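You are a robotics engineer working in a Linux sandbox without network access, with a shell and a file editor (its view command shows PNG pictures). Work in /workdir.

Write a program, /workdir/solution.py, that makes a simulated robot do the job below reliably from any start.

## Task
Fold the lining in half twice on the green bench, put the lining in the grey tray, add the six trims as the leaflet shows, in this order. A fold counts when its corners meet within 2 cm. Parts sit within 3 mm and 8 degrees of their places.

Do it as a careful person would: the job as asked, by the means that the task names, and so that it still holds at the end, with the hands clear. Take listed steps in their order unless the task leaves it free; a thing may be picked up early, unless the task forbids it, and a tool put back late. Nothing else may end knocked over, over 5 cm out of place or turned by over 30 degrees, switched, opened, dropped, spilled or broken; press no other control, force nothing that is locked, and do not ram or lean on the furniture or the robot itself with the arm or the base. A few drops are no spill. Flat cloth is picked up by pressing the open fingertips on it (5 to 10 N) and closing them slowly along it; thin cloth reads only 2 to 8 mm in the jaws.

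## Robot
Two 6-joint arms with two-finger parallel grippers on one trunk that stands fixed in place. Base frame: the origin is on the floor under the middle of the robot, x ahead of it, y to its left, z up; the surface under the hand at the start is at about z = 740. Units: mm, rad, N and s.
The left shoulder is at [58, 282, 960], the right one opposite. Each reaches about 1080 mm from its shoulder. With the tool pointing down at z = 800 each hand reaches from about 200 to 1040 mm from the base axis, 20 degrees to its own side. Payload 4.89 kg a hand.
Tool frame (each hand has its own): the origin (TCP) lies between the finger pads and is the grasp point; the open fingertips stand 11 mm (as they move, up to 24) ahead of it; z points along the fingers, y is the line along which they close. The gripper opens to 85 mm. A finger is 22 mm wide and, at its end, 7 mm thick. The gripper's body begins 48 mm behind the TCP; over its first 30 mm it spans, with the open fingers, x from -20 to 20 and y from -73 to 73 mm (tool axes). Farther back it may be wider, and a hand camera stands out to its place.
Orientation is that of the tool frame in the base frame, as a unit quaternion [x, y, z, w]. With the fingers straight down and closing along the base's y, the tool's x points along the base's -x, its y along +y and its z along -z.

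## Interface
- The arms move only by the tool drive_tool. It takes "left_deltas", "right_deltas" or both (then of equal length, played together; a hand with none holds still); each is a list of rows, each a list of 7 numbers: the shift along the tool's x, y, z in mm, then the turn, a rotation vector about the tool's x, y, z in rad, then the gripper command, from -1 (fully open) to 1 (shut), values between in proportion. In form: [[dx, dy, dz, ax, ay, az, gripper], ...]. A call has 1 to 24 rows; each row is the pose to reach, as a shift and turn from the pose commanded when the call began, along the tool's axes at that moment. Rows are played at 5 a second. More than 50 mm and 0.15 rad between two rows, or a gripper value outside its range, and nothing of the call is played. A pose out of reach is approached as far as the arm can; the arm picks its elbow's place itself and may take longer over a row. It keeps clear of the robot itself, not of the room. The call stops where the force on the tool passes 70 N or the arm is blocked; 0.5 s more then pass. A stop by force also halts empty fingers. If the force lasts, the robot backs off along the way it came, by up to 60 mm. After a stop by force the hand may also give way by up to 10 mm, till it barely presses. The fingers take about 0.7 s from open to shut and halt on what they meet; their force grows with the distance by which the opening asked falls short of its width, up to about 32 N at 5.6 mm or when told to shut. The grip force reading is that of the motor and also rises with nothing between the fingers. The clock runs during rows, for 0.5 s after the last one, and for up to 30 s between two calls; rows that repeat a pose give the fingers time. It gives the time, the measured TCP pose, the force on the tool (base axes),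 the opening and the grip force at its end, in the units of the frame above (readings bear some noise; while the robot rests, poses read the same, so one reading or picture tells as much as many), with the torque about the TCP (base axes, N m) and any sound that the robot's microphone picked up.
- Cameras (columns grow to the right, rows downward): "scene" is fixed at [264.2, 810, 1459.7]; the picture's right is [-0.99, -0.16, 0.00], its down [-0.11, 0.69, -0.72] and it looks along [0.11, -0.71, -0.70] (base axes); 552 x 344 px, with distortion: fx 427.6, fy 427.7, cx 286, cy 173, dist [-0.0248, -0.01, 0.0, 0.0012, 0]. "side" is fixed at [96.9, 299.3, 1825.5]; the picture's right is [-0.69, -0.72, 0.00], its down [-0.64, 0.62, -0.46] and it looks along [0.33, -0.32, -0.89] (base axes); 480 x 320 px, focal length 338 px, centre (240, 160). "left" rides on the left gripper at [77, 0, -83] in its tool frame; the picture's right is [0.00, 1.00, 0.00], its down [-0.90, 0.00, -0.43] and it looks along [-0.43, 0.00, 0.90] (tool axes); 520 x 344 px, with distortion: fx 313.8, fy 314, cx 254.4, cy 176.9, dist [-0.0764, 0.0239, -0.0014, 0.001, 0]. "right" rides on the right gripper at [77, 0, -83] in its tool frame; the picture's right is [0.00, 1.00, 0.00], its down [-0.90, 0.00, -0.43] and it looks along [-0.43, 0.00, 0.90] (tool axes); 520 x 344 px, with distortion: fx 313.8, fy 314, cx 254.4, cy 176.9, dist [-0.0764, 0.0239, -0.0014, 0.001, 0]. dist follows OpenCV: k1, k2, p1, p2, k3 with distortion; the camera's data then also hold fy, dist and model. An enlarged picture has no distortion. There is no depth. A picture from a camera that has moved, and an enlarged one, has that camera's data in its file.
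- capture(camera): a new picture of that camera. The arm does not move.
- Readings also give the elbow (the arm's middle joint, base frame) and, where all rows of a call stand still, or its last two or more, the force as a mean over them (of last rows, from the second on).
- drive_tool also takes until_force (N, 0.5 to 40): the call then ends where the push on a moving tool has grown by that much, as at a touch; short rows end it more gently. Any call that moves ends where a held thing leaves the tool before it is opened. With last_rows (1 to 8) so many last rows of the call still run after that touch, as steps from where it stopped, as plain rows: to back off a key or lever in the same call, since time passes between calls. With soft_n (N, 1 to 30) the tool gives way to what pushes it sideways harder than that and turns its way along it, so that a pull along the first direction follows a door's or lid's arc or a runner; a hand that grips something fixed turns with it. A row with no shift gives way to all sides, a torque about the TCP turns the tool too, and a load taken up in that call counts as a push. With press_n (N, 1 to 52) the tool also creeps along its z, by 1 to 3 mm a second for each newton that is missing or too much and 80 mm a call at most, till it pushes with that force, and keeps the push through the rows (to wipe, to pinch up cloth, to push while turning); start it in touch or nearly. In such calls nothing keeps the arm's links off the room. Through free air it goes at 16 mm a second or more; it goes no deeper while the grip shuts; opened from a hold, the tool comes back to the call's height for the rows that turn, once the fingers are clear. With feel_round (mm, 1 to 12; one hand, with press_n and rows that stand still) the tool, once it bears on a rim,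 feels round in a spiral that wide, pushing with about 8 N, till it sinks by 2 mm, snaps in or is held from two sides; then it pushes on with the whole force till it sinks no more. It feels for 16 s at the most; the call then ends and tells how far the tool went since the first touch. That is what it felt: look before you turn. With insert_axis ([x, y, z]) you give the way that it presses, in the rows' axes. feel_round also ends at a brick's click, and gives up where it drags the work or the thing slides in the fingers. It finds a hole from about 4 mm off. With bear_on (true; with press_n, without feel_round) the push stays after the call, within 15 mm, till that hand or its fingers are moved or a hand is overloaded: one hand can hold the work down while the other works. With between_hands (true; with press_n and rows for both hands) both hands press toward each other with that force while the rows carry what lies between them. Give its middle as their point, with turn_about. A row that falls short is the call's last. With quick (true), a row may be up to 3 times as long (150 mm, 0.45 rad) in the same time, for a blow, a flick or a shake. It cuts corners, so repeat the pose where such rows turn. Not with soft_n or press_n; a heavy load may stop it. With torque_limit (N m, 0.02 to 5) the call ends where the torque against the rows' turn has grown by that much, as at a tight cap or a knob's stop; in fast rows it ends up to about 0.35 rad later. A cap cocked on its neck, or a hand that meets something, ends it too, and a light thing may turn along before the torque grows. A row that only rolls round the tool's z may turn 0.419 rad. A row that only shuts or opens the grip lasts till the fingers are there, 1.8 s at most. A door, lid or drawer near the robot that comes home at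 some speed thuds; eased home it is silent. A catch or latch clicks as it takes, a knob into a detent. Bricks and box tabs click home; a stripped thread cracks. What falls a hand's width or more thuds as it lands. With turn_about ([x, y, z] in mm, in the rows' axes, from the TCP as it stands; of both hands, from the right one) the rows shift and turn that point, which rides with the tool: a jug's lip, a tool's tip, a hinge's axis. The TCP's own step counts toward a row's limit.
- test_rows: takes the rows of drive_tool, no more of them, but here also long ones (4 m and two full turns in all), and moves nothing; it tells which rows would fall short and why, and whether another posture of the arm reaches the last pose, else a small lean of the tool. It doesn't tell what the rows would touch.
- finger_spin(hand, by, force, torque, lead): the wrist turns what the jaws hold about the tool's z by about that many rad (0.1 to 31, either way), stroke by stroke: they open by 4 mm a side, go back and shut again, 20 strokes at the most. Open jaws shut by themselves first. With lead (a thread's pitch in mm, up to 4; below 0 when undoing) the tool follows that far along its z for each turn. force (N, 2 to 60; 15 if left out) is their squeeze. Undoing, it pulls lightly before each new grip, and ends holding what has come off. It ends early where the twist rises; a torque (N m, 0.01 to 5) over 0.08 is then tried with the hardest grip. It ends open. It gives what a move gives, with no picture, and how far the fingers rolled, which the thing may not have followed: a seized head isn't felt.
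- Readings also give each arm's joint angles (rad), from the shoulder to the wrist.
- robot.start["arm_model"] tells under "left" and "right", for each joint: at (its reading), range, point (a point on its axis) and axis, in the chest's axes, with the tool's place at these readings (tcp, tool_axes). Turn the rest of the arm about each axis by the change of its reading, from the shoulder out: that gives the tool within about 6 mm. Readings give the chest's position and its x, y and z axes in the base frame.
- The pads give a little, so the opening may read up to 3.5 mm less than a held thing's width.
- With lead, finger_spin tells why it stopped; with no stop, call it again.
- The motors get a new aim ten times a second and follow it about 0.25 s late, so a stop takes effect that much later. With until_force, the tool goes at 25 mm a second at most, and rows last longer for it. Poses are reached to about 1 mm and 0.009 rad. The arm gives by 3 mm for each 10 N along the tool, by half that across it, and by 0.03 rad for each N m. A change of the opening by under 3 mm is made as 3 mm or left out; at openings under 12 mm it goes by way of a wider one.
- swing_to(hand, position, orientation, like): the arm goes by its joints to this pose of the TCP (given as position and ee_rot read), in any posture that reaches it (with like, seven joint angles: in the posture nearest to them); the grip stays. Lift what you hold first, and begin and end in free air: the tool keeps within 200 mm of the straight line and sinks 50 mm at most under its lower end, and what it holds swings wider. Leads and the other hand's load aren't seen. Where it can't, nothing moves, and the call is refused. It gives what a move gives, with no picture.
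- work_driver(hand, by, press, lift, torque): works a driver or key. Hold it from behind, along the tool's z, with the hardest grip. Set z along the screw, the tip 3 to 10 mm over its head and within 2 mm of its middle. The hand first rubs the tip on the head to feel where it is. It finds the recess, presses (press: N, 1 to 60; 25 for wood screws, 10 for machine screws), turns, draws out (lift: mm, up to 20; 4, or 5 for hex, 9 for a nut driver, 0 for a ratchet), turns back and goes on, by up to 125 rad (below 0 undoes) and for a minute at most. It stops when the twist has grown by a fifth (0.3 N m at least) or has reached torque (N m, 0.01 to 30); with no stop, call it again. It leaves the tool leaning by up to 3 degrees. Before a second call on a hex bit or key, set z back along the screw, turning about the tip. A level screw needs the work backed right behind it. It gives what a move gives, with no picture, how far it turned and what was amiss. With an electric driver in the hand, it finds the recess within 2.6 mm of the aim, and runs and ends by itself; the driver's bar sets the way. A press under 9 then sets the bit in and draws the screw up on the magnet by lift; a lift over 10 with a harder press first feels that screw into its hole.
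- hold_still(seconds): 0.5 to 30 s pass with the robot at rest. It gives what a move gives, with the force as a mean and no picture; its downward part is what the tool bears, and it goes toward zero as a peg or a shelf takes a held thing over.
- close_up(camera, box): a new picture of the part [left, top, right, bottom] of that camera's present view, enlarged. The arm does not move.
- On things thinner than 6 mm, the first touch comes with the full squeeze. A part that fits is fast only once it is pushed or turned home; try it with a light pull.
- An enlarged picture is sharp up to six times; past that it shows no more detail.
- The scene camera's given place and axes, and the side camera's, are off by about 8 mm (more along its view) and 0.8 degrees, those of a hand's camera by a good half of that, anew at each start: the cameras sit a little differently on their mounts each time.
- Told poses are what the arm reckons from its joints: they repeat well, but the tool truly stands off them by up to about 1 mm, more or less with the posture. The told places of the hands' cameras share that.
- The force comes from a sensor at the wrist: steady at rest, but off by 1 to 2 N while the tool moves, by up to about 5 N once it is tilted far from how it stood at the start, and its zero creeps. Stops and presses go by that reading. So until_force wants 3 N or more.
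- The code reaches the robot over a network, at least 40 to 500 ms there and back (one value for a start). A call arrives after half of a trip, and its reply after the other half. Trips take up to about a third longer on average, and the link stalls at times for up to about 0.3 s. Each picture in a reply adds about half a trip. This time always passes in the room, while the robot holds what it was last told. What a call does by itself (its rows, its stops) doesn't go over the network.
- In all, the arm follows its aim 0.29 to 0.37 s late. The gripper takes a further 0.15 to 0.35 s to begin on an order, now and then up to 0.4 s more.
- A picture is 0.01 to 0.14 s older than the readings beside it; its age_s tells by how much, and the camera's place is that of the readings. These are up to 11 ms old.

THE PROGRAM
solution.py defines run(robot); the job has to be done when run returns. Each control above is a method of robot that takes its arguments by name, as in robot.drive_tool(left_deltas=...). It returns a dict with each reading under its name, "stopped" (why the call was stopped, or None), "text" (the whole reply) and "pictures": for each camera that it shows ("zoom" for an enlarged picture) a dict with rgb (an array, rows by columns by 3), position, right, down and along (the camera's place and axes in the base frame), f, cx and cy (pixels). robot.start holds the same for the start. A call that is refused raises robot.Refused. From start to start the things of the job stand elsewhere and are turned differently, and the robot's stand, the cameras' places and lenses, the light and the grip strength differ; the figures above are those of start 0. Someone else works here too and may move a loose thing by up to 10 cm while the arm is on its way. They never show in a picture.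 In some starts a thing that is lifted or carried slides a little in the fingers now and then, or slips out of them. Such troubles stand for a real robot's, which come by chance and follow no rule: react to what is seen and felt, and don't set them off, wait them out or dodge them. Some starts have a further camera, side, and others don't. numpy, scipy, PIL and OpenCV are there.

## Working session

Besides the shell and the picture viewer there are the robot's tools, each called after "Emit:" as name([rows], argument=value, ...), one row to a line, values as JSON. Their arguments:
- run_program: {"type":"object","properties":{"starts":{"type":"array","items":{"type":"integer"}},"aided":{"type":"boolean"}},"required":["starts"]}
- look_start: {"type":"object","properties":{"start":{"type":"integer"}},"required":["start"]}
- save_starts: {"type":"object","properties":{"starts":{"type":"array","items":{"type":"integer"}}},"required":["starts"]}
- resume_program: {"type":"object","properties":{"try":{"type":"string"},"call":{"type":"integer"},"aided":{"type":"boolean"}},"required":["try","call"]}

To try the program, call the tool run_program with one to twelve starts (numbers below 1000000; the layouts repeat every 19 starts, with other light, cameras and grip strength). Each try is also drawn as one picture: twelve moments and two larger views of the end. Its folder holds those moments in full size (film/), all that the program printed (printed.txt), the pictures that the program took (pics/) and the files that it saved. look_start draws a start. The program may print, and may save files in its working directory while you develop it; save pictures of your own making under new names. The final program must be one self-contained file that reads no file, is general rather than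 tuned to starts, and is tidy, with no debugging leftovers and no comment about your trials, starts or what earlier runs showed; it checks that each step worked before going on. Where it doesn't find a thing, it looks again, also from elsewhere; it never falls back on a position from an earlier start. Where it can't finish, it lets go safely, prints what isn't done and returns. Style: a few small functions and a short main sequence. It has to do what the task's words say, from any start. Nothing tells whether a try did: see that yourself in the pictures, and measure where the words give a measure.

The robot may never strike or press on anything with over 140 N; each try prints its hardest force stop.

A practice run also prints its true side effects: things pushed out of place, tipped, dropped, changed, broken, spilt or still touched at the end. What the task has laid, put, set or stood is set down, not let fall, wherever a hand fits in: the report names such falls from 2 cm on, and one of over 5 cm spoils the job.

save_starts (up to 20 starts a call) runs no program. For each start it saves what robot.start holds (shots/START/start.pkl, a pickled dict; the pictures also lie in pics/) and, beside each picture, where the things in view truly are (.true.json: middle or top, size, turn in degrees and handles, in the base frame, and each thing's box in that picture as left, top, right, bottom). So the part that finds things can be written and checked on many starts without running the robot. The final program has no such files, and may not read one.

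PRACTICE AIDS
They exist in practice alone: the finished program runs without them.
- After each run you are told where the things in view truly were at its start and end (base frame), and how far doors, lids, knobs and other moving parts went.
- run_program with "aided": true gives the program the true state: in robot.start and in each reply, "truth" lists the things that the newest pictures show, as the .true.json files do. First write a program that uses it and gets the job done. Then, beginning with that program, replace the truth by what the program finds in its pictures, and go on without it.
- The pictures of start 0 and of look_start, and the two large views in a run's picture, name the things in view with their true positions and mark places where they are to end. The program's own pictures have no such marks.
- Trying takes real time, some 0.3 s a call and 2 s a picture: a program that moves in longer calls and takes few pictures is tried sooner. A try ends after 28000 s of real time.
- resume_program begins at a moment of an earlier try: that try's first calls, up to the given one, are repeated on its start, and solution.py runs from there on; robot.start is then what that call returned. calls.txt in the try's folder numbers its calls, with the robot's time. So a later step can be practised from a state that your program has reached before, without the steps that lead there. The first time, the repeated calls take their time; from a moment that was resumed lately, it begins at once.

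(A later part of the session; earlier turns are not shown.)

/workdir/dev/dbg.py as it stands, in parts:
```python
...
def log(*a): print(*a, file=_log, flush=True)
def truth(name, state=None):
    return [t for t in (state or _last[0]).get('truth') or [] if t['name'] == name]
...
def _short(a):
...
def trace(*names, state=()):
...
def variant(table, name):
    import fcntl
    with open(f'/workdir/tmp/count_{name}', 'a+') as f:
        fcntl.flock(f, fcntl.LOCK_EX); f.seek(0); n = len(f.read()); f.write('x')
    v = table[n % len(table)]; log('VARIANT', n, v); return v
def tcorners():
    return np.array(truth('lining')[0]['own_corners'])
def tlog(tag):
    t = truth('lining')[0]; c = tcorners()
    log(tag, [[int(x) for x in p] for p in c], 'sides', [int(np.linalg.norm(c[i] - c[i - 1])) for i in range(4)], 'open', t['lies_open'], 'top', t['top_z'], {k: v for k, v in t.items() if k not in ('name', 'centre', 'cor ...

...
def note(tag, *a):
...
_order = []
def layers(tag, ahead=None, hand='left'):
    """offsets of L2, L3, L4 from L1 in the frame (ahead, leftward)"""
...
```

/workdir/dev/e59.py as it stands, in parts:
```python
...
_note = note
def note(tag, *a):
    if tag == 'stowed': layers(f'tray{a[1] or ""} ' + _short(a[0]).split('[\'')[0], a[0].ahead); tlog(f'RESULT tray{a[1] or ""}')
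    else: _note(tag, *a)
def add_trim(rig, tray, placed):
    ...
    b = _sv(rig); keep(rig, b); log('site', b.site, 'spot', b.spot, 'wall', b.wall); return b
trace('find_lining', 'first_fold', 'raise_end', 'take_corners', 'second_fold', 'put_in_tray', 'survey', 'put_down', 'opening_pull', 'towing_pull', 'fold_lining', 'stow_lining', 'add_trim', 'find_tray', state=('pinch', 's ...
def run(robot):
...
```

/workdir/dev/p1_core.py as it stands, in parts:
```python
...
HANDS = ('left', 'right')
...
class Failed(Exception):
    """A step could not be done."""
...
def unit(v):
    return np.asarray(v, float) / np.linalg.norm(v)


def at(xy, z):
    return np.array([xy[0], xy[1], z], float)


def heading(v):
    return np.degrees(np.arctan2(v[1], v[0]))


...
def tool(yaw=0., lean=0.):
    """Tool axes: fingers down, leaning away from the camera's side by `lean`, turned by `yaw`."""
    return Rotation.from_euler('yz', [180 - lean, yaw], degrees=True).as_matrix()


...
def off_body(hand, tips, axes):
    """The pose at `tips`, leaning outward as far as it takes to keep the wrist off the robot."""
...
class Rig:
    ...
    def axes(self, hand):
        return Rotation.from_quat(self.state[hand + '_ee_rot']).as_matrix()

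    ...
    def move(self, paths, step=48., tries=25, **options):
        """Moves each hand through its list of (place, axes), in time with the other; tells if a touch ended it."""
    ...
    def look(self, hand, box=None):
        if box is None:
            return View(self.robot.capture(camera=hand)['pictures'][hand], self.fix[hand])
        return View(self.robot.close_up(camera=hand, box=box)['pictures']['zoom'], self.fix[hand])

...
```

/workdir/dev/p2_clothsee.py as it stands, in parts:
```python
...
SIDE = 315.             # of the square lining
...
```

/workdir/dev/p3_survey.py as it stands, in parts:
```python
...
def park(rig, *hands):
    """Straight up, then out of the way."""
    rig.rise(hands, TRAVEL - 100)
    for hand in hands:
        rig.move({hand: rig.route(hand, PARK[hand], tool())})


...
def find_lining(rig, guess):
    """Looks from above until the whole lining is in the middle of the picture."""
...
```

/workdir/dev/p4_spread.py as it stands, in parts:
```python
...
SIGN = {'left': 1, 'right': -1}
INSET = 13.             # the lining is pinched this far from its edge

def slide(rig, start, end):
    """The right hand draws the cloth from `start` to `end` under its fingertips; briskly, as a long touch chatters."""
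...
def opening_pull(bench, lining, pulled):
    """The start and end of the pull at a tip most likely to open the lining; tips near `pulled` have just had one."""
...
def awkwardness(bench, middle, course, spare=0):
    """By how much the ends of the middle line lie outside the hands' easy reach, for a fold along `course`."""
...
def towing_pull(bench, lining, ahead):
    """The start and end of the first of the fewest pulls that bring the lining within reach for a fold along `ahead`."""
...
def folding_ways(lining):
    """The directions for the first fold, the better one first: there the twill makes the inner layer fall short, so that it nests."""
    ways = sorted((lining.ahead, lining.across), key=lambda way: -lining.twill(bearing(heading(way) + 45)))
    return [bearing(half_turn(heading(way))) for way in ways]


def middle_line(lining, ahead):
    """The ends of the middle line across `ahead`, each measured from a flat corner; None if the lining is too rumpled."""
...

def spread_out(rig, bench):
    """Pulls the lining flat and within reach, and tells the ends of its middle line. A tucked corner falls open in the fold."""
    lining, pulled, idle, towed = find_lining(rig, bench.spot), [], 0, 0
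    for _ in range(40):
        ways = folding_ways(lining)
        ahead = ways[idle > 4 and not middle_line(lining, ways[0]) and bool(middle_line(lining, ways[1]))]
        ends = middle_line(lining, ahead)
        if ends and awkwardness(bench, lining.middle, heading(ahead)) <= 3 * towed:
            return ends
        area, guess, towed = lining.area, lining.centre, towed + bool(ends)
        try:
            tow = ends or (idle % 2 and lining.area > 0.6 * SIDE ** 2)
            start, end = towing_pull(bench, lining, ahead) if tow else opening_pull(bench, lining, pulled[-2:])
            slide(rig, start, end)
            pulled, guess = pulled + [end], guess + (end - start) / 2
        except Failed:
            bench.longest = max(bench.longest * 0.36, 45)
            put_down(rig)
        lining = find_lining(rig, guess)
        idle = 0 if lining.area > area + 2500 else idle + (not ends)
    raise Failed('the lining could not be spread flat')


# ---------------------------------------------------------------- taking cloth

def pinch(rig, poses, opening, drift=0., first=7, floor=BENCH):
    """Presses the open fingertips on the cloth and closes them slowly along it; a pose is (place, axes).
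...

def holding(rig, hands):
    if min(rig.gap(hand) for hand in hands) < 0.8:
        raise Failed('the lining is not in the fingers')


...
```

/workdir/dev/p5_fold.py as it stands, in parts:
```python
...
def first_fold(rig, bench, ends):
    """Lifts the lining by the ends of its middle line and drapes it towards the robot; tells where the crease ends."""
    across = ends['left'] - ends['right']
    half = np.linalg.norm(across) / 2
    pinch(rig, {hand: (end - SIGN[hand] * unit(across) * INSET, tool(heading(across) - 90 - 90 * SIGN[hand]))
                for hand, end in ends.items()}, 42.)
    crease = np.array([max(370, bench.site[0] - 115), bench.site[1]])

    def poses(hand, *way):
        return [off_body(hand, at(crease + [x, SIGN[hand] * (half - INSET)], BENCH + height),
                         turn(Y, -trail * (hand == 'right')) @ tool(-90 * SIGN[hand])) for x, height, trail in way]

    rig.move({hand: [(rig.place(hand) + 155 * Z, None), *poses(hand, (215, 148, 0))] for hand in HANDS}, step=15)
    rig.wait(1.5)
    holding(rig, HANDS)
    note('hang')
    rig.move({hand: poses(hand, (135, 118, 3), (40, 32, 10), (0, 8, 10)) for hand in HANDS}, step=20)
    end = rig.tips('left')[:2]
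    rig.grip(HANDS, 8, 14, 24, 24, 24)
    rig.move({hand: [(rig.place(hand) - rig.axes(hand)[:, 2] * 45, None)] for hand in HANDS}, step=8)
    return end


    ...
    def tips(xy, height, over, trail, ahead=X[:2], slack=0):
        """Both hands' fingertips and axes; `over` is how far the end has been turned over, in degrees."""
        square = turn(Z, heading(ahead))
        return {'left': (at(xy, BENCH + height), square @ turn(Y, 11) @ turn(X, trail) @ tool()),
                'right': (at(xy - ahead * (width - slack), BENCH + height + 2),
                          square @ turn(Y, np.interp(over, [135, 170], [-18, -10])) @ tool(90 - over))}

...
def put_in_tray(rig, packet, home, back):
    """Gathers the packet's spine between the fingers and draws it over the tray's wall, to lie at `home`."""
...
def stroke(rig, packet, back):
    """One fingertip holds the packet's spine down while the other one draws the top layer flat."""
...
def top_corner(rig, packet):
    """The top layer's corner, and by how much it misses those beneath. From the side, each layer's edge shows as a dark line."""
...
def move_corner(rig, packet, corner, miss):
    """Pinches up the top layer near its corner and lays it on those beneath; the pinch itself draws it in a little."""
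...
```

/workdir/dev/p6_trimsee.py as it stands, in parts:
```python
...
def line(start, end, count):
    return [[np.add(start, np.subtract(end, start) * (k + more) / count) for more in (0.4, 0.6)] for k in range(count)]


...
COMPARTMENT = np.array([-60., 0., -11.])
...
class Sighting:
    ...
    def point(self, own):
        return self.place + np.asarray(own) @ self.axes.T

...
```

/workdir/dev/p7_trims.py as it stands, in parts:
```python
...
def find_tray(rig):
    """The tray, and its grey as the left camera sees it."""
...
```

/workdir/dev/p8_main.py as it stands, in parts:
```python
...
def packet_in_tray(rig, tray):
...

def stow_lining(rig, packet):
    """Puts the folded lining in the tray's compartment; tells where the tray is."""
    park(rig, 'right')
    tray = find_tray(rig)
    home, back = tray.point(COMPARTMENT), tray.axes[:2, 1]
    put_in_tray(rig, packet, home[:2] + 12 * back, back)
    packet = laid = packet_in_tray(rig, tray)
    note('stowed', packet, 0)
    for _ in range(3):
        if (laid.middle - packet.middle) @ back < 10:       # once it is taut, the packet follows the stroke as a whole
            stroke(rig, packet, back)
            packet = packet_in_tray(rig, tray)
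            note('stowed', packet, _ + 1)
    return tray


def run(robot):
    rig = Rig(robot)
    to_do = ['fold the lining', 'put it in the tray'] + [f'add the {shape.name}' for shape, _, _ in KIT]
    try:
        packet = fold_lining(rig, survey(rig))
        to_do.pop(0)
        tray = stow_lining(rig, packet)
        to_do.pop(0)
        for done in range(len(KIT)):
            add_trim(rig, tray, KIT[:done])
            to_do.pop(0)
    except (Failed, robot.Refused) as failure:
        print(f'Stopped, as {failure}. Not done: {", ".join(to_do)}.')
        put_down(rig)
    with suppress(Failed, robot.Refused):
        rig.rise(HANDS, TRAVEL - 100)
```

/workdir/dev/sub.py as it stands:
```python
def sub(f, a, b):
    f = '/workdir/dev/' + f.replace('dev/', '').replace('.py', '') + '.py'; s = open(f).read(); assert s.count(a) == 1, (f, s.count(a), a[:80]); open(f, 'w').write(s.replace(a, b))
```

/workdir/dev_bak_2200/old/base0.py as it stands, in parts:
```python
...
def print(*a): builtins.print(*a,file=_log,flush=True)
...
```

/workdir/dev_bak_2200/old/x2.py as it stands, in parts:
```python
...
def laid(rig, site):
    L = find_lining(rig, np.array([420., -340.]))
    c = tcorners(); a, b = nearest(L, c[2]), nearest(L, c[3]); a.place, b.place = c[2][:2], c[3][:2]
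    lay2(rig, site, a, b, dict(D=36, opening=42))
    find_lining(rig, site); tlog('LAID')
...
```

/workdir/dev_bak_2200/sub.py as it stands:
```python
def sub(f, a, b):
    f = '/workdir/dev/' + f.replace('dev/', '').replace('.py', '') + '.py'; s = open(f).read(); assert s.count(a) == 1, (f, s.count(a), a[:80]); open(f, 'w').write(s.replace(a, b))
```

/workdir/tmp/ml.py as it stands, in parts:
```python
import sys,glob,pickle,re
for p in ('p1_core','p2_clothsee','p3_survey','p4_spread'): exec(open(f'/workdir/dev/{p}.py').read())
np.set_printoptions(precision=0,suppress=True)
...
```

View /workdir/tmp/a.png

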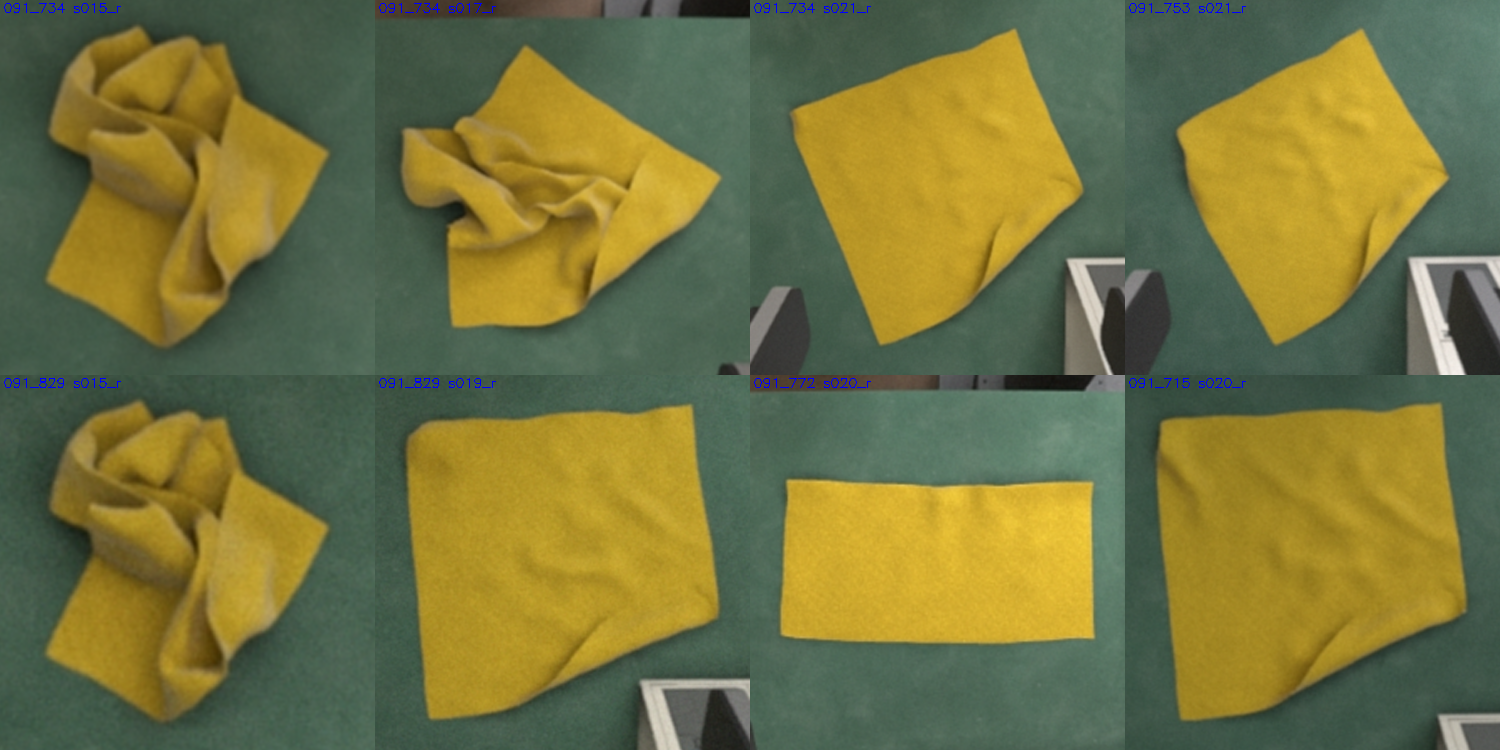

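```bash
cd /workdir; cat > tmp/ed.py <<'E'
from sub import sub
s=open('dev/p4_spread.py').read()
a=s.index('def spread_out'); b=s.index('# ---------------------------------------------------------------- taking cloth')
s=s[:a]+'''def shake_out(rig, lining, ends, ahead):
    """Lifts the lining by the ends of its middle line and draws it off a tucked corner, which then falls open."""
    away = ahead * np.sign((lining.centre - lining.middle) @ ahead)
    pinch_middle(rig, ends)
    rig.move({hand: [off_body(hand, rig.tips(hand) + at(away * far, height), rig.axes(hand)) for far, height in ARC]
              for hand in HANDS}, step=15)
    put_down(rig)


def spread_out(rig, bench):
    """Pulls the lining flat and within reach, and tells the ends of its middle line. A small tuck falls open in the fold."""
    lining, pulled, idle, towed, shaken = find_lining(rig, bench.spot), [], 0, 0, 0
    for _ in range(50):
        ways = folding_ways(lining)
        tucked = idle > 4 and not middle_line(lining, ways[0]) and bool(middle_line(lining, ways[1]))
        ahead = ways[tucked]
        ends = middle_line(lining, ahead)
        ready = ends and awkwardness(bench, lining.middle, heading(ahead)) <= 3 * towed
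        if ready and (not tucked or shaken > 1):
            return ends
        area, guess, towed = lining.area, lining.centre, towed + bool(ends)
        try:
            if ready:
                idle, towed, shaken = 0, 0, shaken + 1
                shake_out(rig, lining, ends, ahead)
            else:
                tow = ends or (idle % 2 and lining.area > 0.6 * SIDE ** 2)
                start, end = towing_pull(bench, lining, ahead) if tow else opening_pull(bench, lining, pulled[-2:])
                slide(rig, start, end)
                pulled, guess = pulled + [end], guess + (end - start) / 2
        except Failed:
            bench.longest = max(bench.longest * 0.36, 45)
            put_down(rig)
        lining = find_lining(rig, guess)
        idle = 0 if lining.area > area + 2500 else idle + (not ends)
    raise Failed('the lining could not be spread flat')


'''+s[b:]
open('dev/p4_spread.py','w').write(s)
sub('p4_spread','def holding(rig, hands):','''def pinch_middle(rig, ends):
    across = unit(ends['left'] - ends['right'])
    pinch(rig, {hand: (end - SIGN[hand] * across * INSET, tool(heading(across) - 90 - 90 * SIGN[hand]))
                for hand, end in ends.items()}, 42.)


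def holding(rig, hands):''')
sub('p4_spread',"INSET = 13. ","ARC = [(30, 55), (90, 110), (100, 10)]\nINSET = 13. ")
sub('p5_fold','''    across = ends['left'] - ends['right']
    half = np.linalg.norm(across) / 2
    pinch(rig, {hand: (end - SIGN[hand] * unit(across) * INSET, tool(heading(across) - 90 - 90 * SIGN[hand]))
                for hand, end in ends.items()}, 42.)
''','''    pinch_middle(rig, ends)
    half = np.linalg.norm(ends['left'] - ends['right']) / 2
''')
s=open('dev/p8_main.py').read()
a=s.index('def stow_lining'); b=s.index('def run(')
s=s[:a]+'''def stow_lining(rig, packet):
    """Puts the folded lining in the tray's compartment and sees that its corners still meet; tells where the tray is."""
    park(rig, 'right')
    tray = find_tray(rig)
    home, back = tray.point(COMPARTMENT)[:2], tray.axes[:2, 1]
    put_in_tray(rig, packet, home + 20 * back, back)
    packet = laid = packet_in_tray(rig, tray)
    corner, miss = top_corner(rig, packet)
    note('miss', packet, corner, miss, '-')
    for remedy in ('stroke', 'stroke', 'move', 'move', 'move'):
        taut = (laid.middle - packet.middle) @ back > 12        # the whole packet has followed a stroke
        if remedy == 'stroke' and np.linalg.norm(miss) > 9 and not taut:
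            stroke(rig, packet, back)
        elif remedy == 'move' and np.linalg.norm(miss) > 15:
            move_corner(rig, packet, corner, miss)
        else:
            continue
        packet = packet_in_tray(rig, tray)
        corner, miss = top_corner(rig, packet)
        note('miss', packet, corner, miss, remedy)
    if np.linalg.norm(miss) > 25:
        raise Failed('the corners of the lining have come apart')
    return tray


'''+s[b:]
open('dev/p8_main.py','w').write(s)
sub('e59',"    else: _note(tag, *a)","""    elif tag == 'miss':
        p = a[0]
        if a[3] != '-': log('ACT', a[3][0])
        layers('tray ' + _short(p).split('[\\'')[0], p.ahead); tlog('RESULT tray'); log('SIDE', _n[0])
        log('MISS', np.round(a[2]), 'err', np.round((a[1] - tcorners()[_order[3], :2]) @ np.c_[p.ahead, p.across]), 'rot', round(heading(p.ahead)))
    else: _note(tag, *a)""")
sub('e59',"trace('find_lining', ","trace('shake_out', 'find_lining', ")
E
PYTHONPATH=dev python3 tmp/ed.py
cat > dev/e70.py <<'E'
def add_trim(*a): pass
_pd = put_down
def put_down(rig):
    rig.look('left'); log('DOWN', _n[0], [[int(x) for x in p] for p in tcorners()] if truth('lining') else ''); _pd(rig)
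_run3 = run
def run(robot):
    ARC[:] = variant([[(30, 55), (90, 110), (100, 10)], [(30, 55), (90, 110), (50, 10)], [(20, 70), (60, 130), (70, 10)], [(40, 65), (120, 130), (110, 10)]], 'e70'); _run3(robot)
E
dev/mk e59 e70; python3 -c "print([12+19*k for k in range(61,73)])"
```

```text
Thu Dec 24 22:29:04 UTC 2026
checked 1692 lines DUPLICATES {'note', 'put_down', 'survey', 'first_fold', 'find_lining', 'second_fold', 'run', 'add_trim'}
[1171, 1190, 1209, 1228, 1247, 1266, 1285, 1304, 1323, 1342, 1361, 1380]
```

Emit:
run_program(starts=[1171,1190,1209,1228,1247,1266,1285,1304,1323,1342,1361,1380], aided=true)

```text
start 1171: the program ran to its end; ended at 357 s after 197 calls; force stops 0; side effects: none; picture: runs/100_start1171/film.png
truly, at the start (base frame, mm): lining middle [437.0, -505.0, 757.0], its own corners [[404.0, -528.0, 741.0], [350.0, -473.0, 741.0], [394.0, -463.0, 773.0], [513.0, -596.0, 741.0]], 28% lying open; green bench top [670.0, 75.0, 740.0], turned 90.0 degrees; grey tray top [410.0, 120.0, 746.0], turned -90.0 degrees; small webbing roll middle [490.0, 392.0, 761.0], turned 176.0 degrees; small thread cone middle [588.0, 473.0, 759.0], turned -164.0 degrees; zip tape roll middle [501.0, 302.0, 764.0], turned 120.0 degrees; wound bobbin middle [412.0, 380.0, 755.0], turned -90.0 degrees; wound bobbin middle [409.0, 332.0, 755.0], turned 83.0 degrees; strap buckle middle [327.0, 366.0, 759.0], turned 7.0 degrees; tray leaflet middle [740.0, -60.0, 873.0], turned -90.0 degrees; grey tray middle [470.0, 120.0, 774.0], turned -90.0 degrees; trims board middle [465.0, 340.0, 747.0], turned -90.0 degrees; roll of pouch cloth middle [904.0, -450.0, 782.0], turned -180.0 degrees
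truly, at the end (base frame, mm): lining middle [418.0, 141.0, 750.0], its own corners [[496.0, 73.0, 747.0], [493.0, 70.0, 747.0], [502.0, 76.0, 749.0], [493.0, 75.0, 748.0]], 25% lying open; green bench top [670.0, 75.0, 740.0], turned 90.0 degrees; grey tray top [410.0, 120.0, 746.0], turned -90.0 degrees; small webbing roll middle [490.0, 392.0, 761.0], turned 176.0 degrees; small thread cone middle [588.0, 473.0, 759.0], turned -164.0 degrees; zip tape roll middle [501.0, 302.0, 764.0], turned 120.0 degrees; wound bobbin middle [412.0, 380.0, 755.0], turned -90.0 degrees; wound bobbin middle [409.0, 332.0, 755.0], turned 83.0 degrees; strap buckle middle [327.0, 366.0, 759.0], turned 7.0 degrees; grey tray middle [470.0, 120.0, 774.0], turned -90.0 degrees; tray leaflet middle [740.0, -60.0, 873.0], turned -90.0 degrees; trims board middle [465.0, 340.0, 747.0], turned -90.0 degrees

start 1190: the program ran to its end; ended at 620 s after 305 calls; force stops 0; side effects: none; picture: runs/100_start1190/film.png
truly, at the start (base frame, mm): lining middle [437.0, -505.0, 757.0], its own corners [[404.0, -528.0, 741.0], [350.0, -473.0, 741.0], [394.0, -463.0, 773.0], [513.0, -596.0, 741.0]], 28% lying open; green bench top [670.0, 75.0, 740.0], turned 90.0 degrees; grey tray top [410.0, 120.0, 746.0], turned -90.0 degrees; small webbing roll middle [490.0, 392.0, 761.0], turned 176.0 degrees; small thread cone middle [588.0, 473.0, 759.0], turned -164.0 degrees; zip tape roll middle [501.0, 302.0, 764.0], turned 120.0 degrees; wound bobbin middle [412.0, 380.0, 755.0], turned -90.0 degrees; wound bobbin middle [409.0, 332.0, 755.0], turned 84.0 degrees; strap buckle middle [327.0, 366.0, 759.0], turned 7.0 degrees; grey tray middle [470.0, 120.0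, 774.0], turned -90.0 degrees; trims board middle [465.0, 340.0, 747.0], turned -90.0 degrees; tray leaflet middle [740.0, -60.0, 873.0], turned -90.0 degrees; roll of pouch cloth middle [904.0, -450.0, 782.0], turned -180.0 degrees
truly, at the end (base frame, mm): lining middle [412.0, 152.0, 751.0], its own corners [[483.0, 73.0, 747.0], [480.0, 71.0, 747.0], [480.0, 75.0, 750.0], [476.0, 74.0, 748.0]], 24% lying open; green bench top [670.0, 75.0, 740.0], turned 90.0 degrees; grey tray top [410.0, 120.0, 746.0], turned -90.0 degrees; small webbing roll middle [490.0, 392.0, 761.0], turned 176.0 degrees; small thread cone middle [588.0, 473.0, 759.0], turned -164.0 degrees; zip tape roll middle [501.0, 302.0, 764.0], turned 120.0 degrees; wound bobbin middle [412.0, 380.0, 755.0], turned -90.0 degrees; wound bobbin middle [409.0, 332.0, 755.0], turned 84.0 degrees; strap buckle middle [327.0, 366.0, 759.0], turned 7.0 degrees; grey tray middle [470.0, 120.0, 774.0], turned -90.0 degrees; tray leaflet middle [740.0, -60.0, 873.0], turned -90.0 degrees; trims board middle [465.0, 340.0, 747.0], turned -90.0 degrees

start 1209: the program ran to its end; ended at 556 s after 269 calls; force stops 1, the hardest at 70 N; side effects: none; picture: runs/100_start1209/film.png
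truly, at the start (base frame, mm): lining middle [437.0, -505.0, 757.0], its own corners [[404.0, -528.0, 741.0], [350.0, -473.0, 741.0], [394.0, -463.0, 773.0], [513.0, -596.0, 741.0]], 28% lying open; green bench top [670.0, 75.0, 740.0], turned 90.0 degrees; grey tray top [410.0, 120.0, 746.0], turned -90.0 degrees; small webbing roll middle [490.0, 392.0, 761.0], turned 176.0 degrees; small thread cone middle [588.0, 473.0, 759.0], turned -164.0 degrees; zip tape roll middle [501.0, 302.0, 764.0], turned 120.0 degrees; wound bobbin middle [412.0, 380.0, 755.0], turned -90.0 degrees; wound bobbin middle [409.0, 332.0, 755.0], turned 83.0 degrees; strap buckle middle [327.0, 366.0, 759.0], turned 7.0 degrees; tray leaflet middle [740.0, -60.0, 873.0], turned -90.0 degrees; trims board middle [465.0, 340.0, 747.0], turned -90.0 degrees; grey tray middle [470.0, 120.0, 774.0], turned -90.0 degrees
truly, at the end (base frame, mm): lining middle [404.0, 88.0, 750.0], its own corners [[458.0, 1.0, 747.0], [450.0, 0.0, 746.0], [447.0, 4.0, 751.0], [457.0, 14.0, 749.0]], 25% lying open; green bench top [670.0, 75.0, 740.0], turned 90.0 degrees; grey tray top [410.0, 120.0, 746.0], turned -90.0 degrees; small webbing roll middle [490.0, 392.0, 761.0], turned 176.0 degrees; small thread cone middle [588.0, 473.0, 759.0], turned -164.0 degrees; zip tape roll middle [501.0, 302.0, 764.0], turned 120.0 degrees; wound bobbin middle [412.0, 380.0, 755.0], turned -90.0 degrees; wound bobbin middle [409.0, 332.0, 755.0], turned 83.0 degrees; strap buckle middle [327.0, 366.0, 759.0], turned 7.0 degrees; grey tray middle [470.0, 120.0, 774.0], turned -90.0 degrees; tray leaflet middle [740.0, -60.0, 873.0], turned -90.0 degrees; trims board middle [465.0, 340.0, 747.0], turned -90.0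 degrees

start 1228: the program ran to its end; ended at 503 s after 257 calls; force stops 0; side effects: none; picture: runs/100_start1228/film.png
truly, at the start (base frame, mm): lining middle [437.0, -505.0, 757.0], its own corners [[404.0, -528.0, 741.0], [350.0, -473.0, 741.0], [394.0, -463.0, 773.0], [513.0, -596.0, 741.0]], 28% lying open; green bench top [670.0, 75.0, 740.0], turned 90.0 degrees; grey tray top [410.0, 120.0, 746.0], turned -90.0 degrees; small webbing roll middle [490.0, 392.0, 761.0], turned 176.0 degrees; small thread cone middle [588.0, 473.0, 759.0], turned -164.0 degrees; zip tape roll middle [501.0, 302.0, 764.0], turned 120.0 degrees; wound bobbin middle [412.0, 380.0, 755.0], turned -90.0 degrees; wound bobbin middle [409.0, 332.0, 755.0], turned 83.0 degrees; strap buckle middle [327.0, 366.0, 759.0], turned 7.0 degrees; grey tray middle [470.0, 120.0, 774.0], turned -90.0 degrees; trims board middle [465.0, 340.0, 747.0], turned -90.0 degrees; tray leaflet middle [740.0, -60.0, 873.0], turned -90.0 degrees
truly, at the end (base frame, mm): lining middle [413.0, 116.0, 749.0], its own corners [[458.0, 22.0, 748.0], [458.0, 22.0, 747.0], [473.0, 48.0, 750.0], [460.0, 27.0, 749.0]], 26% lying open; green bench top [670.0, 75.0, 740.0], turned 90.0 degrees; grey tray top [410.0, 120.0, 746.0], turned -90.0 degrees; small webbing roll middle [490.0, 392.0, 761.0], turned 176.0 degrees; small thread cone middle [588.0, 473.0, 759.0], turned -164.0 degrees; zip tape roll middle [501.0, 302.0, 764.0], turned 120.0 degrees; wound bobbin middle [412.0, 380.0, 755.0], turned -90.0 degrees; wound bobbin middle [409.0, 332.0, 755.0], turned 83.0 degrees; strap buckle middle [327.0, 366.0, 759.0], turned 7.0 degrees; grey tray middle [470.0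, 120.0, 774.0], turned -90.0 degrees; tray leaflet middle [740.0, -60.0, 873.0], turned -90.0 degrees; trims board middle [465.0, 340.0, 747.0], turned -90.0 degrees

start 1247: the program ran to its end; ended at 842 s after 467 calls; force stops 0; side effects: none; picture: runs/100_start1247/film.png
truly, at the start (base frame, mm): lining middle [437.0, -505.0, 757.0], its own corners [[404.0, -528.0, 741.0], [350.0, -473.0, 741.0], [394.0, -463.0, 773.0], [513.0, -596.0, 741.0]], 28% lying open; green bench top [670.0, 75.0, 740.0], turned 90.0 degrees; grey tray top [410.0, 120.0, 746.0], turned -90.0 degrees; small webbing roll middle [490.0, 392.0, 761.0], turned 176.0 degrees; small thread cone middle [588.0, 473.0, 759.0], turned -164.0 degrees; zip tape roll middle [501.0, 302.0, 764.0], turned 120.0 degrees; wound bobbin middle [412.0, 380.0, 755.0], turned -90.0 degrees; wound bobbin middle [409.0, 332.0, 755.0], turned 83.0 degrees; strap buckle middle [327.0, 366.0, 759.0], turned 7.0 degrees; trims board middle [465.0, 340.0, 747.0], turned -90.0 degrees; grey tray middle [470.0, 120.0, 774.0], turned -90.0 degrees; tray leaflet middle [740.0, -60.0, 873.0], turned -90.0 degrees
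truly, at the end (base frame, mm): lining middle [453.0, -200.0, 744.0], its own corners [[346.0, -321.0, 741.0], [493.0, -46.0, 741.0], [579.0, -90.0, 741.0], [406.0, -352.0, 741.0]], 28% lying open; green bench top [670.0, 75.0, 740.0], turned 90.0 degrees; grey tray top [410.0, 120.0, 746.0], turned -90.0 degrees; small webbing roll middle [490.0, 392.0, 761.0], turned 176.0 degrees; small thread cone middle [588.0, 473.0, 759.0], turned -164.0 degrees; zip tape roll middle [501.0, 302.0, 764.0], turned 120.0 degrees; wound bobbin middle [412.0, 380.0, 755.0], turned -90.0 degrees; wound bobbin middle [409.0, 332.0, 755.0], turned 83.0 degrees; strap buckle middle [327.0, 366.0, 759.0], turned 7.0 degrees; trims board middle [465.0, 340.0, 747.0], turned -90.0 degrees; tray leaflet middle [740.0, -60.0, 873.0], turned -90.0 degrees; grey tray middle [470.0, 120.0, 774.0], turned -90.0 degrees
Stopped, as the lining could not be spread flat. Not done: fold the lining, put it in the tray, add the webbing roll, add the thread cone, add the zip tape roll, add the bobbin, add the bobbin, add the buckle.

start 1266: the program ran to its end; ended at 933 s after 464 calls; force stops 0; side effects: none; picture: runs/100_start1266/film.png
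truly, at the start (base frame, mm): lining middle [437.0, -505.0, 757.0], its own corners [[404.0, -528.0, 741.0], [350.0, -473.0, 741.0], [394.0, -463.0, 773.0], [513.0, -596.0, 741.0]], 28% lying open; green bench top [670.0, 75.0, 740.0], turned 90.0 degrees; grey tray top [410.0, 120.0, 746.0], turned -90.0 degrees; small webbing roll middle [490.0, 392.0, 761.0], turned 176.0 degrees; small thread cone middle [588.0, 473.0, 759.0], turned -164.0 degrees; zip tape roll middle [501.0, 302.0, 764.0], turned 120.0 degrees; wound bobbin middle [412.0, 380.0, 755.0], turned -90.0 degrees; wound bobbin middle [409.0, 332.0, 755.0], turned 83.0 degrees; strap buckle middle [327.0, 366.0, 759.0], turned 7.0 degrees; tray leaflet middle [740.0, -60.0, 873.0], turned -90.0 degrees; grey tray middle [470.0, 120.0, 774.0], turned -90.0 degrees; trims board middle [465.0, 340.0, 747.0], turned -90.0 degrees
truly, at the end (base frame, mm): lining middle [470.0, -402.0, 743.0], its own corners [[441.0, -241.0, 741.0], [565.0, -529.0, 741.0], [499.0, -560.0, 741.0], [384.0, -268.0, 741.0]], 31% lying open; green bench top [670.0, 75.0, 740.0], turned 90.0 degrees; grey tray top [410.0, 120.0, 746.0], turned -90.0 degrees; small webbing roll middle [490.0, 392.0, 761.0], turned 176.0 degrees; small thread cone middle [588.0, 473.0, 759.0], turned -164.0 degrees; zip tape roll middle [501.0, 302.0, 764.0], turned 120.0 degrees; wound bobbin middle [412.0, 380.0, 755.0], turned -90.0 degrees; wound bobbin middle [409.0, 332.0, 755.0], turned 83.0 degrees; strap buckle middle [327.0, 366.0, 759.0], turned 7.0 degrees; trims board middle [465.0, 340.0, 747.0], turned -90.0 degrees; grey tray middle [470.0, 120.0, 774.0], turned -90.0 degrees
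Stopped, as the lining could not be spread flat. Not done: fold the lining, put it in the tray, add the webbing roll, add the thread cone, add the zip tape roll, add the bobbin, add the bobbin, add the buckle.

start 1285: the program ran to its end; ended at 965 s after 526 calls; force stops 0; side effects: none; picture: runs/100_start1285/film.png
truly, at the start (base frame, mm): lining middle [437.0, -505.0, 757.0], its own corners [[404.0, -528.0, 741.0], [350.0, -473.0, 741.0], [394.0, -463.0, 773.0], [513.0, -596.0, 741.0]], 28% lying open; green bench top [670.0, 75.0, 740.0], turned 90.0 degrees; grey tray top [410.0, 120.0, 746.0], turned -90.0 degrees; small webbing roll middle [490.0, 392.0, 761.0], turned 176.0 degrees; small thread cone middle [588.0, 473.0, 759.0], turned -164.0 degrees; zip tape roll middle [501.0, 302.0, 764.0], turned 120.0 degrees; wound bobbin middle [412.0, 380.0, 755.0], turned -90.0 degrees; wound bobbin middle [409.0, 332.0, 755.0], turned 84.0 degrees; strap buckle middle [327.0, 366.0, 759.0], turned 7.0 degrees; grey tray middle [470.0, 120.0, 774.0], turned -90.0 degrees; trims board middle [465.0, 340.0, 747.0], turned -90.0 degrees; tray leaflet middle [740.0, -60.0, 873.0], turned -90.0 degrees; roll of pouch cloth middle [904.0, -450.0, 782.0], turned -180.0 degrees
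truly, at the end (base frame, mm): lining middle [414.0, 128.0, 750.0], its own corners [[476.0, 44.0, 747.0], [474.0, 43.0, 747.0], [486.0, 66.0, 750.0], [474.0, 46.0, 748.0]], 25% lying open; green bench top [670.0, 75.0, 740.0], turned 90.0 degrees; grey tray top [410.0, 120.0, 746.0], turned -90.0 degrees; small webbing roll middle [490.0, 392.0, 761.0], turned 176.0 degrees; small thread cone middle [588.0, 473.0, 759.0], turned -164.0 degrees; zip tape roll middle [501.0, 302.0, 764.0], turned 120.0 degrees; wound bobbin middle [412.0, 380.0, 755.0], turned -90.0 degrees; wound bobbin middle [409.0, 332.0, 755.0], turned 84.0 degrees; strap buckle middle [327.0, 366.0, 759.0], turned 7.0 degrees; grey tray middle [470.0, 120.0, 774.0], turned -90.0 degrees; tray leaflet middle [740.0, -60.0, 873.0], turned -90.0 degrees; trims board middle [465.0, 340.0, 747.0], turned -90.0 degrees

start 1304: the program ran to its end; ended at 370 s after 198 calls; force stops 0; side effects: none; picture: runs/100_start1304/film.png
truly, at the start (base frame, mm): lining middle [437.0, -505.0, 757.0], its own corners [[404.0, -528.0, 741.0], [350.0, -473.0, 741.0], [394.0, -463.0, 773.0], [513.0, -596.0, 741.0]], 28% lying open; green bench top [670.0, 75.0, 740.0], turned 90.0 degrees; grey tray top [410.0, 120.0, 746.0], turned -90.0 degrees; small webbing roll middle [490.0, 392.0, 761.0], turned 176.0 degrees; small thread cone middle [588.0, 473.0, 759.0], turned -164.0 degrees; zip tape roll middle [501.0, 302.0, 764.0], turned 120.0 degrees; wound bobbin middle [412.0, 380.0, 755.0], turned -90.0 degrees; wound bobbin middle [409.0, 332.0, 755.0], turned 84.0 degrees; strap buckle middle [327.0, 366.0, 759.0], turned 7.0 degrees; tray leaflet middle [740.0, -60.0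, 873.0], turned -90.0 degrees; trims board middle [465.0, 340.0, 747.0], turned -90.0 degrees; grey tray middle [470.0, 120.0, 774.0], turned -90.0 degrees; roll of pouch cloth middle [904.0, -450.0, 782.0], turned -180.0 degrees
truly, at the end (base frame, mm): lining middle [411.0, 150.0, 751.0], its own corners [[477.0, 70.0, 748.0], [478.0, 68.0, 747.0], [475.0, 71.0, 750.0], [471.0, 72.0, 749.0]], 23% lying open; green bench top [670.0, 75.0, 740.0], turned 90.0 degrees; grey tray top [410.0, 120.0, 746.0], turned -90.0 degrees; small webbing roll middle [490.0, 392.0, 761.0], turned 176.0 degrees; small thread cone middle [588.0, 473.0, 759.0], turned -164.0 degrees; zip tape roll middle [501.0, 302.0, 764.0], turned 120.0 degrees; wound bobbin middle [412.0, 380.0, 755.0], turned -90.0 degrees; wound bobbin middle [409.0, 332.0, 755.0], turned 84.0 degrees; strap buckle middle [327.0, 366.0, 759.0], turned 7.0 degrees; grey tray middle [470.0, 120.0, 774.0], turned -90.0 degrees; tray leaflet middle [740.0, -60.0, 873.0], turned -90.0 degrees; trims board middle [465.0, 340.0, 747.0], turned -90.0 degrees

start 1323: the program ran to its end; ended at 766 s after 407 calls; force stops 0; side effects: none; picture: runs/100_start1323/film.png
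truly, at the start (base frame, mm): lining middle [437.0, -505.0, 757.0], its own corners [[404.0, -528.0, 741.0], [350.0, -473.0, 741.0], [394.0, -463.0, 773.0], [513.0, -596.0, 741.0]], 28% lying open; green bench top [670.0, 75.0, 740.0], turned 90.0 degrees; grey tray top [410.0, 120.0, 746.0], turned -90.0 degrees; small webbing roll middle [490.0, 392.0, 761.0], turned 176.0 degrees; small thread cone middle [588.0, 473.0, 759.0], turned -164.0 degrees; zip tape roll middle [501.0, 302.0, 764.0], turned 120.0 degrees; wound bobbin middle [412.0, 380.0, 755.0], turned -90.0 degrees; wound bobbin middle [409.0, 332.0, 755.0], turned 83.0 degrees; strap buckle middle [327.0, 366.0, 759.0], turned 7.0 degrees; tray leaflet middle [740.0, -60.0, 873.0], turned -90.0 degrees; grey tray middle [470.0, 120.0, 774.0], turned -90.0 degrees; trims board middle [465.0, 340.0, 747.0], turned -90.0 degrees; roll of pouch cloth middle [904.0, -450.0, 782.0], turned -180.0 degrees
truly, at the end (base frame, mm): lining middle [409.0, 117.0, 750.0], its own corners [[455.0, 22.0, 747.0], [453.0, 22.0, 747.0], [456.0, 36.0, 749.0], [437.0, 37.0, 752.0]], 26% lying open; green bench top [670.0, 75.0, 740.0], turned 90.0 degrees; grey tray top [410.0, 120.0, 746.0], turned -90.0 degrees; small webbing roll middle [490.0, 392.0, 761.0], turned 176.0 degrees; small thread cone middle [588.0, 473.0, 759.0], turned -164.0 degrees; zip tape roll middle [501.0, 302.0, 764.0], turned 120.0 degrees; wound bobbin middle [412.0, 380.0, 755.0], turned -90.0 degrees; wound bobbin middle [409.0, 332.0, 755.0], turned 83.0 degrees; strap buckle middle [327.0, 366.0, 759.0], turned 7.0 degrees; grey tray middle [470.0, 120.0, 774.0], turned -90.0 degrees; tray leaflet middle [740.0, -60.0, 873.0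], turned -90.0 degrees; trims board middle [465.0, 340.0, 747.0], turned -90.0 degrees

start 1342: the program ran to its end; ended at 894 s after 460 calls; force stops 1, the hardest at 70 N; side effects: none; picture: runs/100_start1342/film.png
truly, at the start (base frame, mm): lining middle [437.0, -505.0, 757.0], its own corners [[404.0, -528.0, 741.0], [350.0, -473.0, 741.0], [394.0, -463.0, 773.0], [513.0, -596.0, 741.0]], 28% lying open; green bench top [670.0, 75.0, 740.0], turned 90.0 degrees; grey tray top [410.0, 120.0, 746.0], turned -90.0 degrees; small webbing roll middle [490.0, 392.0, 761.0], turned 176.0 degrees; small thread cone middle [588.0, 473.0, 759.0], turned -164.0 degrees; zip tape roll middle [501.0, 302.0, 764.0], turned 120.0 degrees; wound bobbin middle [412.0, 380.0, 755.0], turned -90.0 degrees; wound bobbin middle [409.0, 332.0, 755.0], turned 83.0 degrees; strap buckle middle [327.0, 366.0, 759.0], turned 7.0 degrees; trims board middle [465.0, 340.0, 747.0], turned -90.0 degrees; grey tray middle [470.0, 120.0, 774.0], turned -90.0 degrees; tray leaflet middle [740.0, -60.0, 873.0], turned -90.0 degrees
truly, at the end (base frame, mm): lining middle [519.0, -444.0, 741.0], its own corners [[405.0, -591.0, 741.0], [436.0, -278.0, 741.0], [594.0, -293.0, 741.0], [561.0, -607.0, 741.0]], 52% lying open; green bench top [670.0, 75.0, 740.0], turned 90.0 degrees; grey tray top [410.0, 120.0, 746.0], turned -90.0 degrees; small webbing roll middle [490.0, 392.0, 761.0], turned 176.0 degrees; small thread cone middle [588.0, 473.0, 759.0], turned -164.0 degrees; zip tape roll middle [501.0, 302.0, 764.0], turned 120.0 degrees; wound bobbin middle [412.0, 380.0, 755.0], turned -90.0 degrees; wound bobbin middle [409.0, 332.0, 755.0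], turned 83.0 degrees; strap buckle middle [327.0, 366.0, 759.0], turned 7.0 degrees; trims board middle [465.0, 340.0, 747.0], turned -90.0 degrees; grey tray middle [470.0, 120.0, 774.0], turned -90.0 degrees
Stopped, as the lining could not be spread flat. Not done: fold the lining, put it in the tray, add the webbing roll, add the thread cone, add the zip tape roll, add the bobbin, add the bobbin, add the buckle.

start 1361: the program ran to its end; ended at 905 s after 406 calls; force stops 0; side effects: none; picture: runs/100_start1361/film.png
truly, at the start (base frame, mm): lining middle [437.0, -505.0, 757.0], its own corners [[404.0, -528.0, 741.0], [350.0, -473.0, 741.0], [394.0, -463.0, 773.0], [513.0, -596.0, 741.0]], 28% lying open; green bench top [670.0, 75.0, 740.0], turned 90.0 degrees; grey tray top [410.0, 120.0, 746.0], turned -90.0 degrees; small webbing roll middle [490.0, 392.0, 761.0], turned 176.0 degrees; small thread cone middle [588.0, 473.0, 759.0], turned -164.0 degrees; zip tape roll middle [501.0, 302.0, 764.0], turned 120.0 degrees; wound bobbin middle [412.0, 380.0, 755.0], turned -90.0 degrees; wound bobbin middle [409.0, 332.0, 755.0], turned 83.0 degrees; strap buckle middle [327.0, 366.0, 759.0], turned 7.0 degrees; tray leaflet middle [740.0, -60.0, 873.0], turned -90.0 degrees; trims board middle [465.0, 340.0, 747.0], turned -90.0 degrees; grey tray middle [470.0, 120.0, 774.0], turned -90.0 degrees; roll of pouch cloth middle [904.0, -450.0, 782.0], turned -180.0 degrees
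truly, at the end (base frame, mm): lining middle [414.0, 142.0, 750.0], its own corners [[487.0, 67.0, 747.0], [484.0, 65.0, 747.0], [488.0, 70.0, 749.0], [486.0, 70.0, 748.0]], 25% lying open; green bench top [670.0, 75.0, 740.0], turned 90.0 degrees; grey tray top [410.0, 120.0, 746.0], turned -90.0 degrees; small webbing roll middle [490.0, 392.0, 761.0], turned 176.0 degrees; small thread cone middle [588.0, 473.0, 759.0], turned -164.0 degrees; zip tape roll middle [501.0, 302.0, 764.0], turned 120.0 degrees; wound bobbin middle [412.0, 380.0, 755.0], turned -90.0 degrees; wound bobbin middle [409.0, 332.0, 755.0], turned 83.0 degrees; strap buckle middle [327.0, 366.0, 759.0], turned 7.0 degrees; grey tray middle [470.0, 120.0, 774.0], turned -90.0 degrees; tray leaflet middle [740.0, -60.0, 873.0], turned -90.0 degrees; trims board middle [465.0, 340.0, 747.0], turned -90.0 degrees

start 1380: the program ran to its end; ended at 883 s after 466 calls; force stops 1, the hardest at 70 N; side effects: none; picture: runs/100_start1380/film.png
truly, at the start (base frame, mm): lining middle [437.0, -505.0, 757.0], its own corners [[404.0, -528.0, 741.0], [350.0, -473.0, 741.0], [394.0, -463.0, 773.0], [513.0, -596.0, 741.0]], 28% lying open; green bench top [670.0, 75.0, 740.0], turned 90.0 degrees; grey tray top [410.0, 120.0, 746.0], turned -90.0 degrees; small webbing roll middle [490.0, 392.0, 761.0], turned 176.0 degrees; small thread cone middle [588.0, 473.0, 759.0], turned -164.0 degrees; zip tape roll middle [501.0, 302.0, 764.0], turned 120.0 degrees; wound bobbin middle [412.0, 380.0, 755.0], turned -90.0 degrees; wound bobbin middle [409.0, 332.0, 755.0], turned 83.0 degrees; strap buckle middle [327.0, 366.0, 759.0], turned 7.0 degrees; trims board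 middle [465.0, 340.0, 747.0], turned -90.0 degrees; grey tray middle [470.0, 120.0, 774.0], turned -90.0 degrees; tray leaflet middle [740.0, -60.0, 873.0], turned -90.0 degrees
truly, at the end (base frame, mm): lining middle [464.0, -484.0, 743.0], its own corners [[452.0, -649.0, 741.0], [427.0, -335.0, 741.0], [500.0, -323.0, 741.0], [519.0, -633.0, 741.0]], 28% lying open; green bench top [670.0, 75.0, 740.0], turned 90.0 degrees; grey tray top [410.0, 120.0, 746.0], turned -90.0 degrees; small webbing roll middle [490.0, 392.0, 761.0], turned 176.0 degrees; small thread cone middle [588.0, 473.0, 759.0], turned -164.0 degrees; zip tape roll middle [501.0, 302.0, 764.0], turned 120.0 degrees; wound bobbin middle [412.0, 380.0, 755.0], turned -90.0 degrees; wound bobbin middle [409.0, 332.0, 755.0], turned 83.0 degrees; strap buckle middle [327.0, 366.0, 759.0], turned 7.0 degrees; trims board middle [465.0, 340.0, 747.0], turned -90.0 degrees; grey tray middle [470.0, 120.0, 774.0], turned -90.0 degrees
Stopped, as the lining could not be spread flat. Not done: fold the lining, put it in the tray, add the webbing roll, add the thread cone, add the zip tape roll, add the bobbin, add the bobbin, add the buckle.
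```

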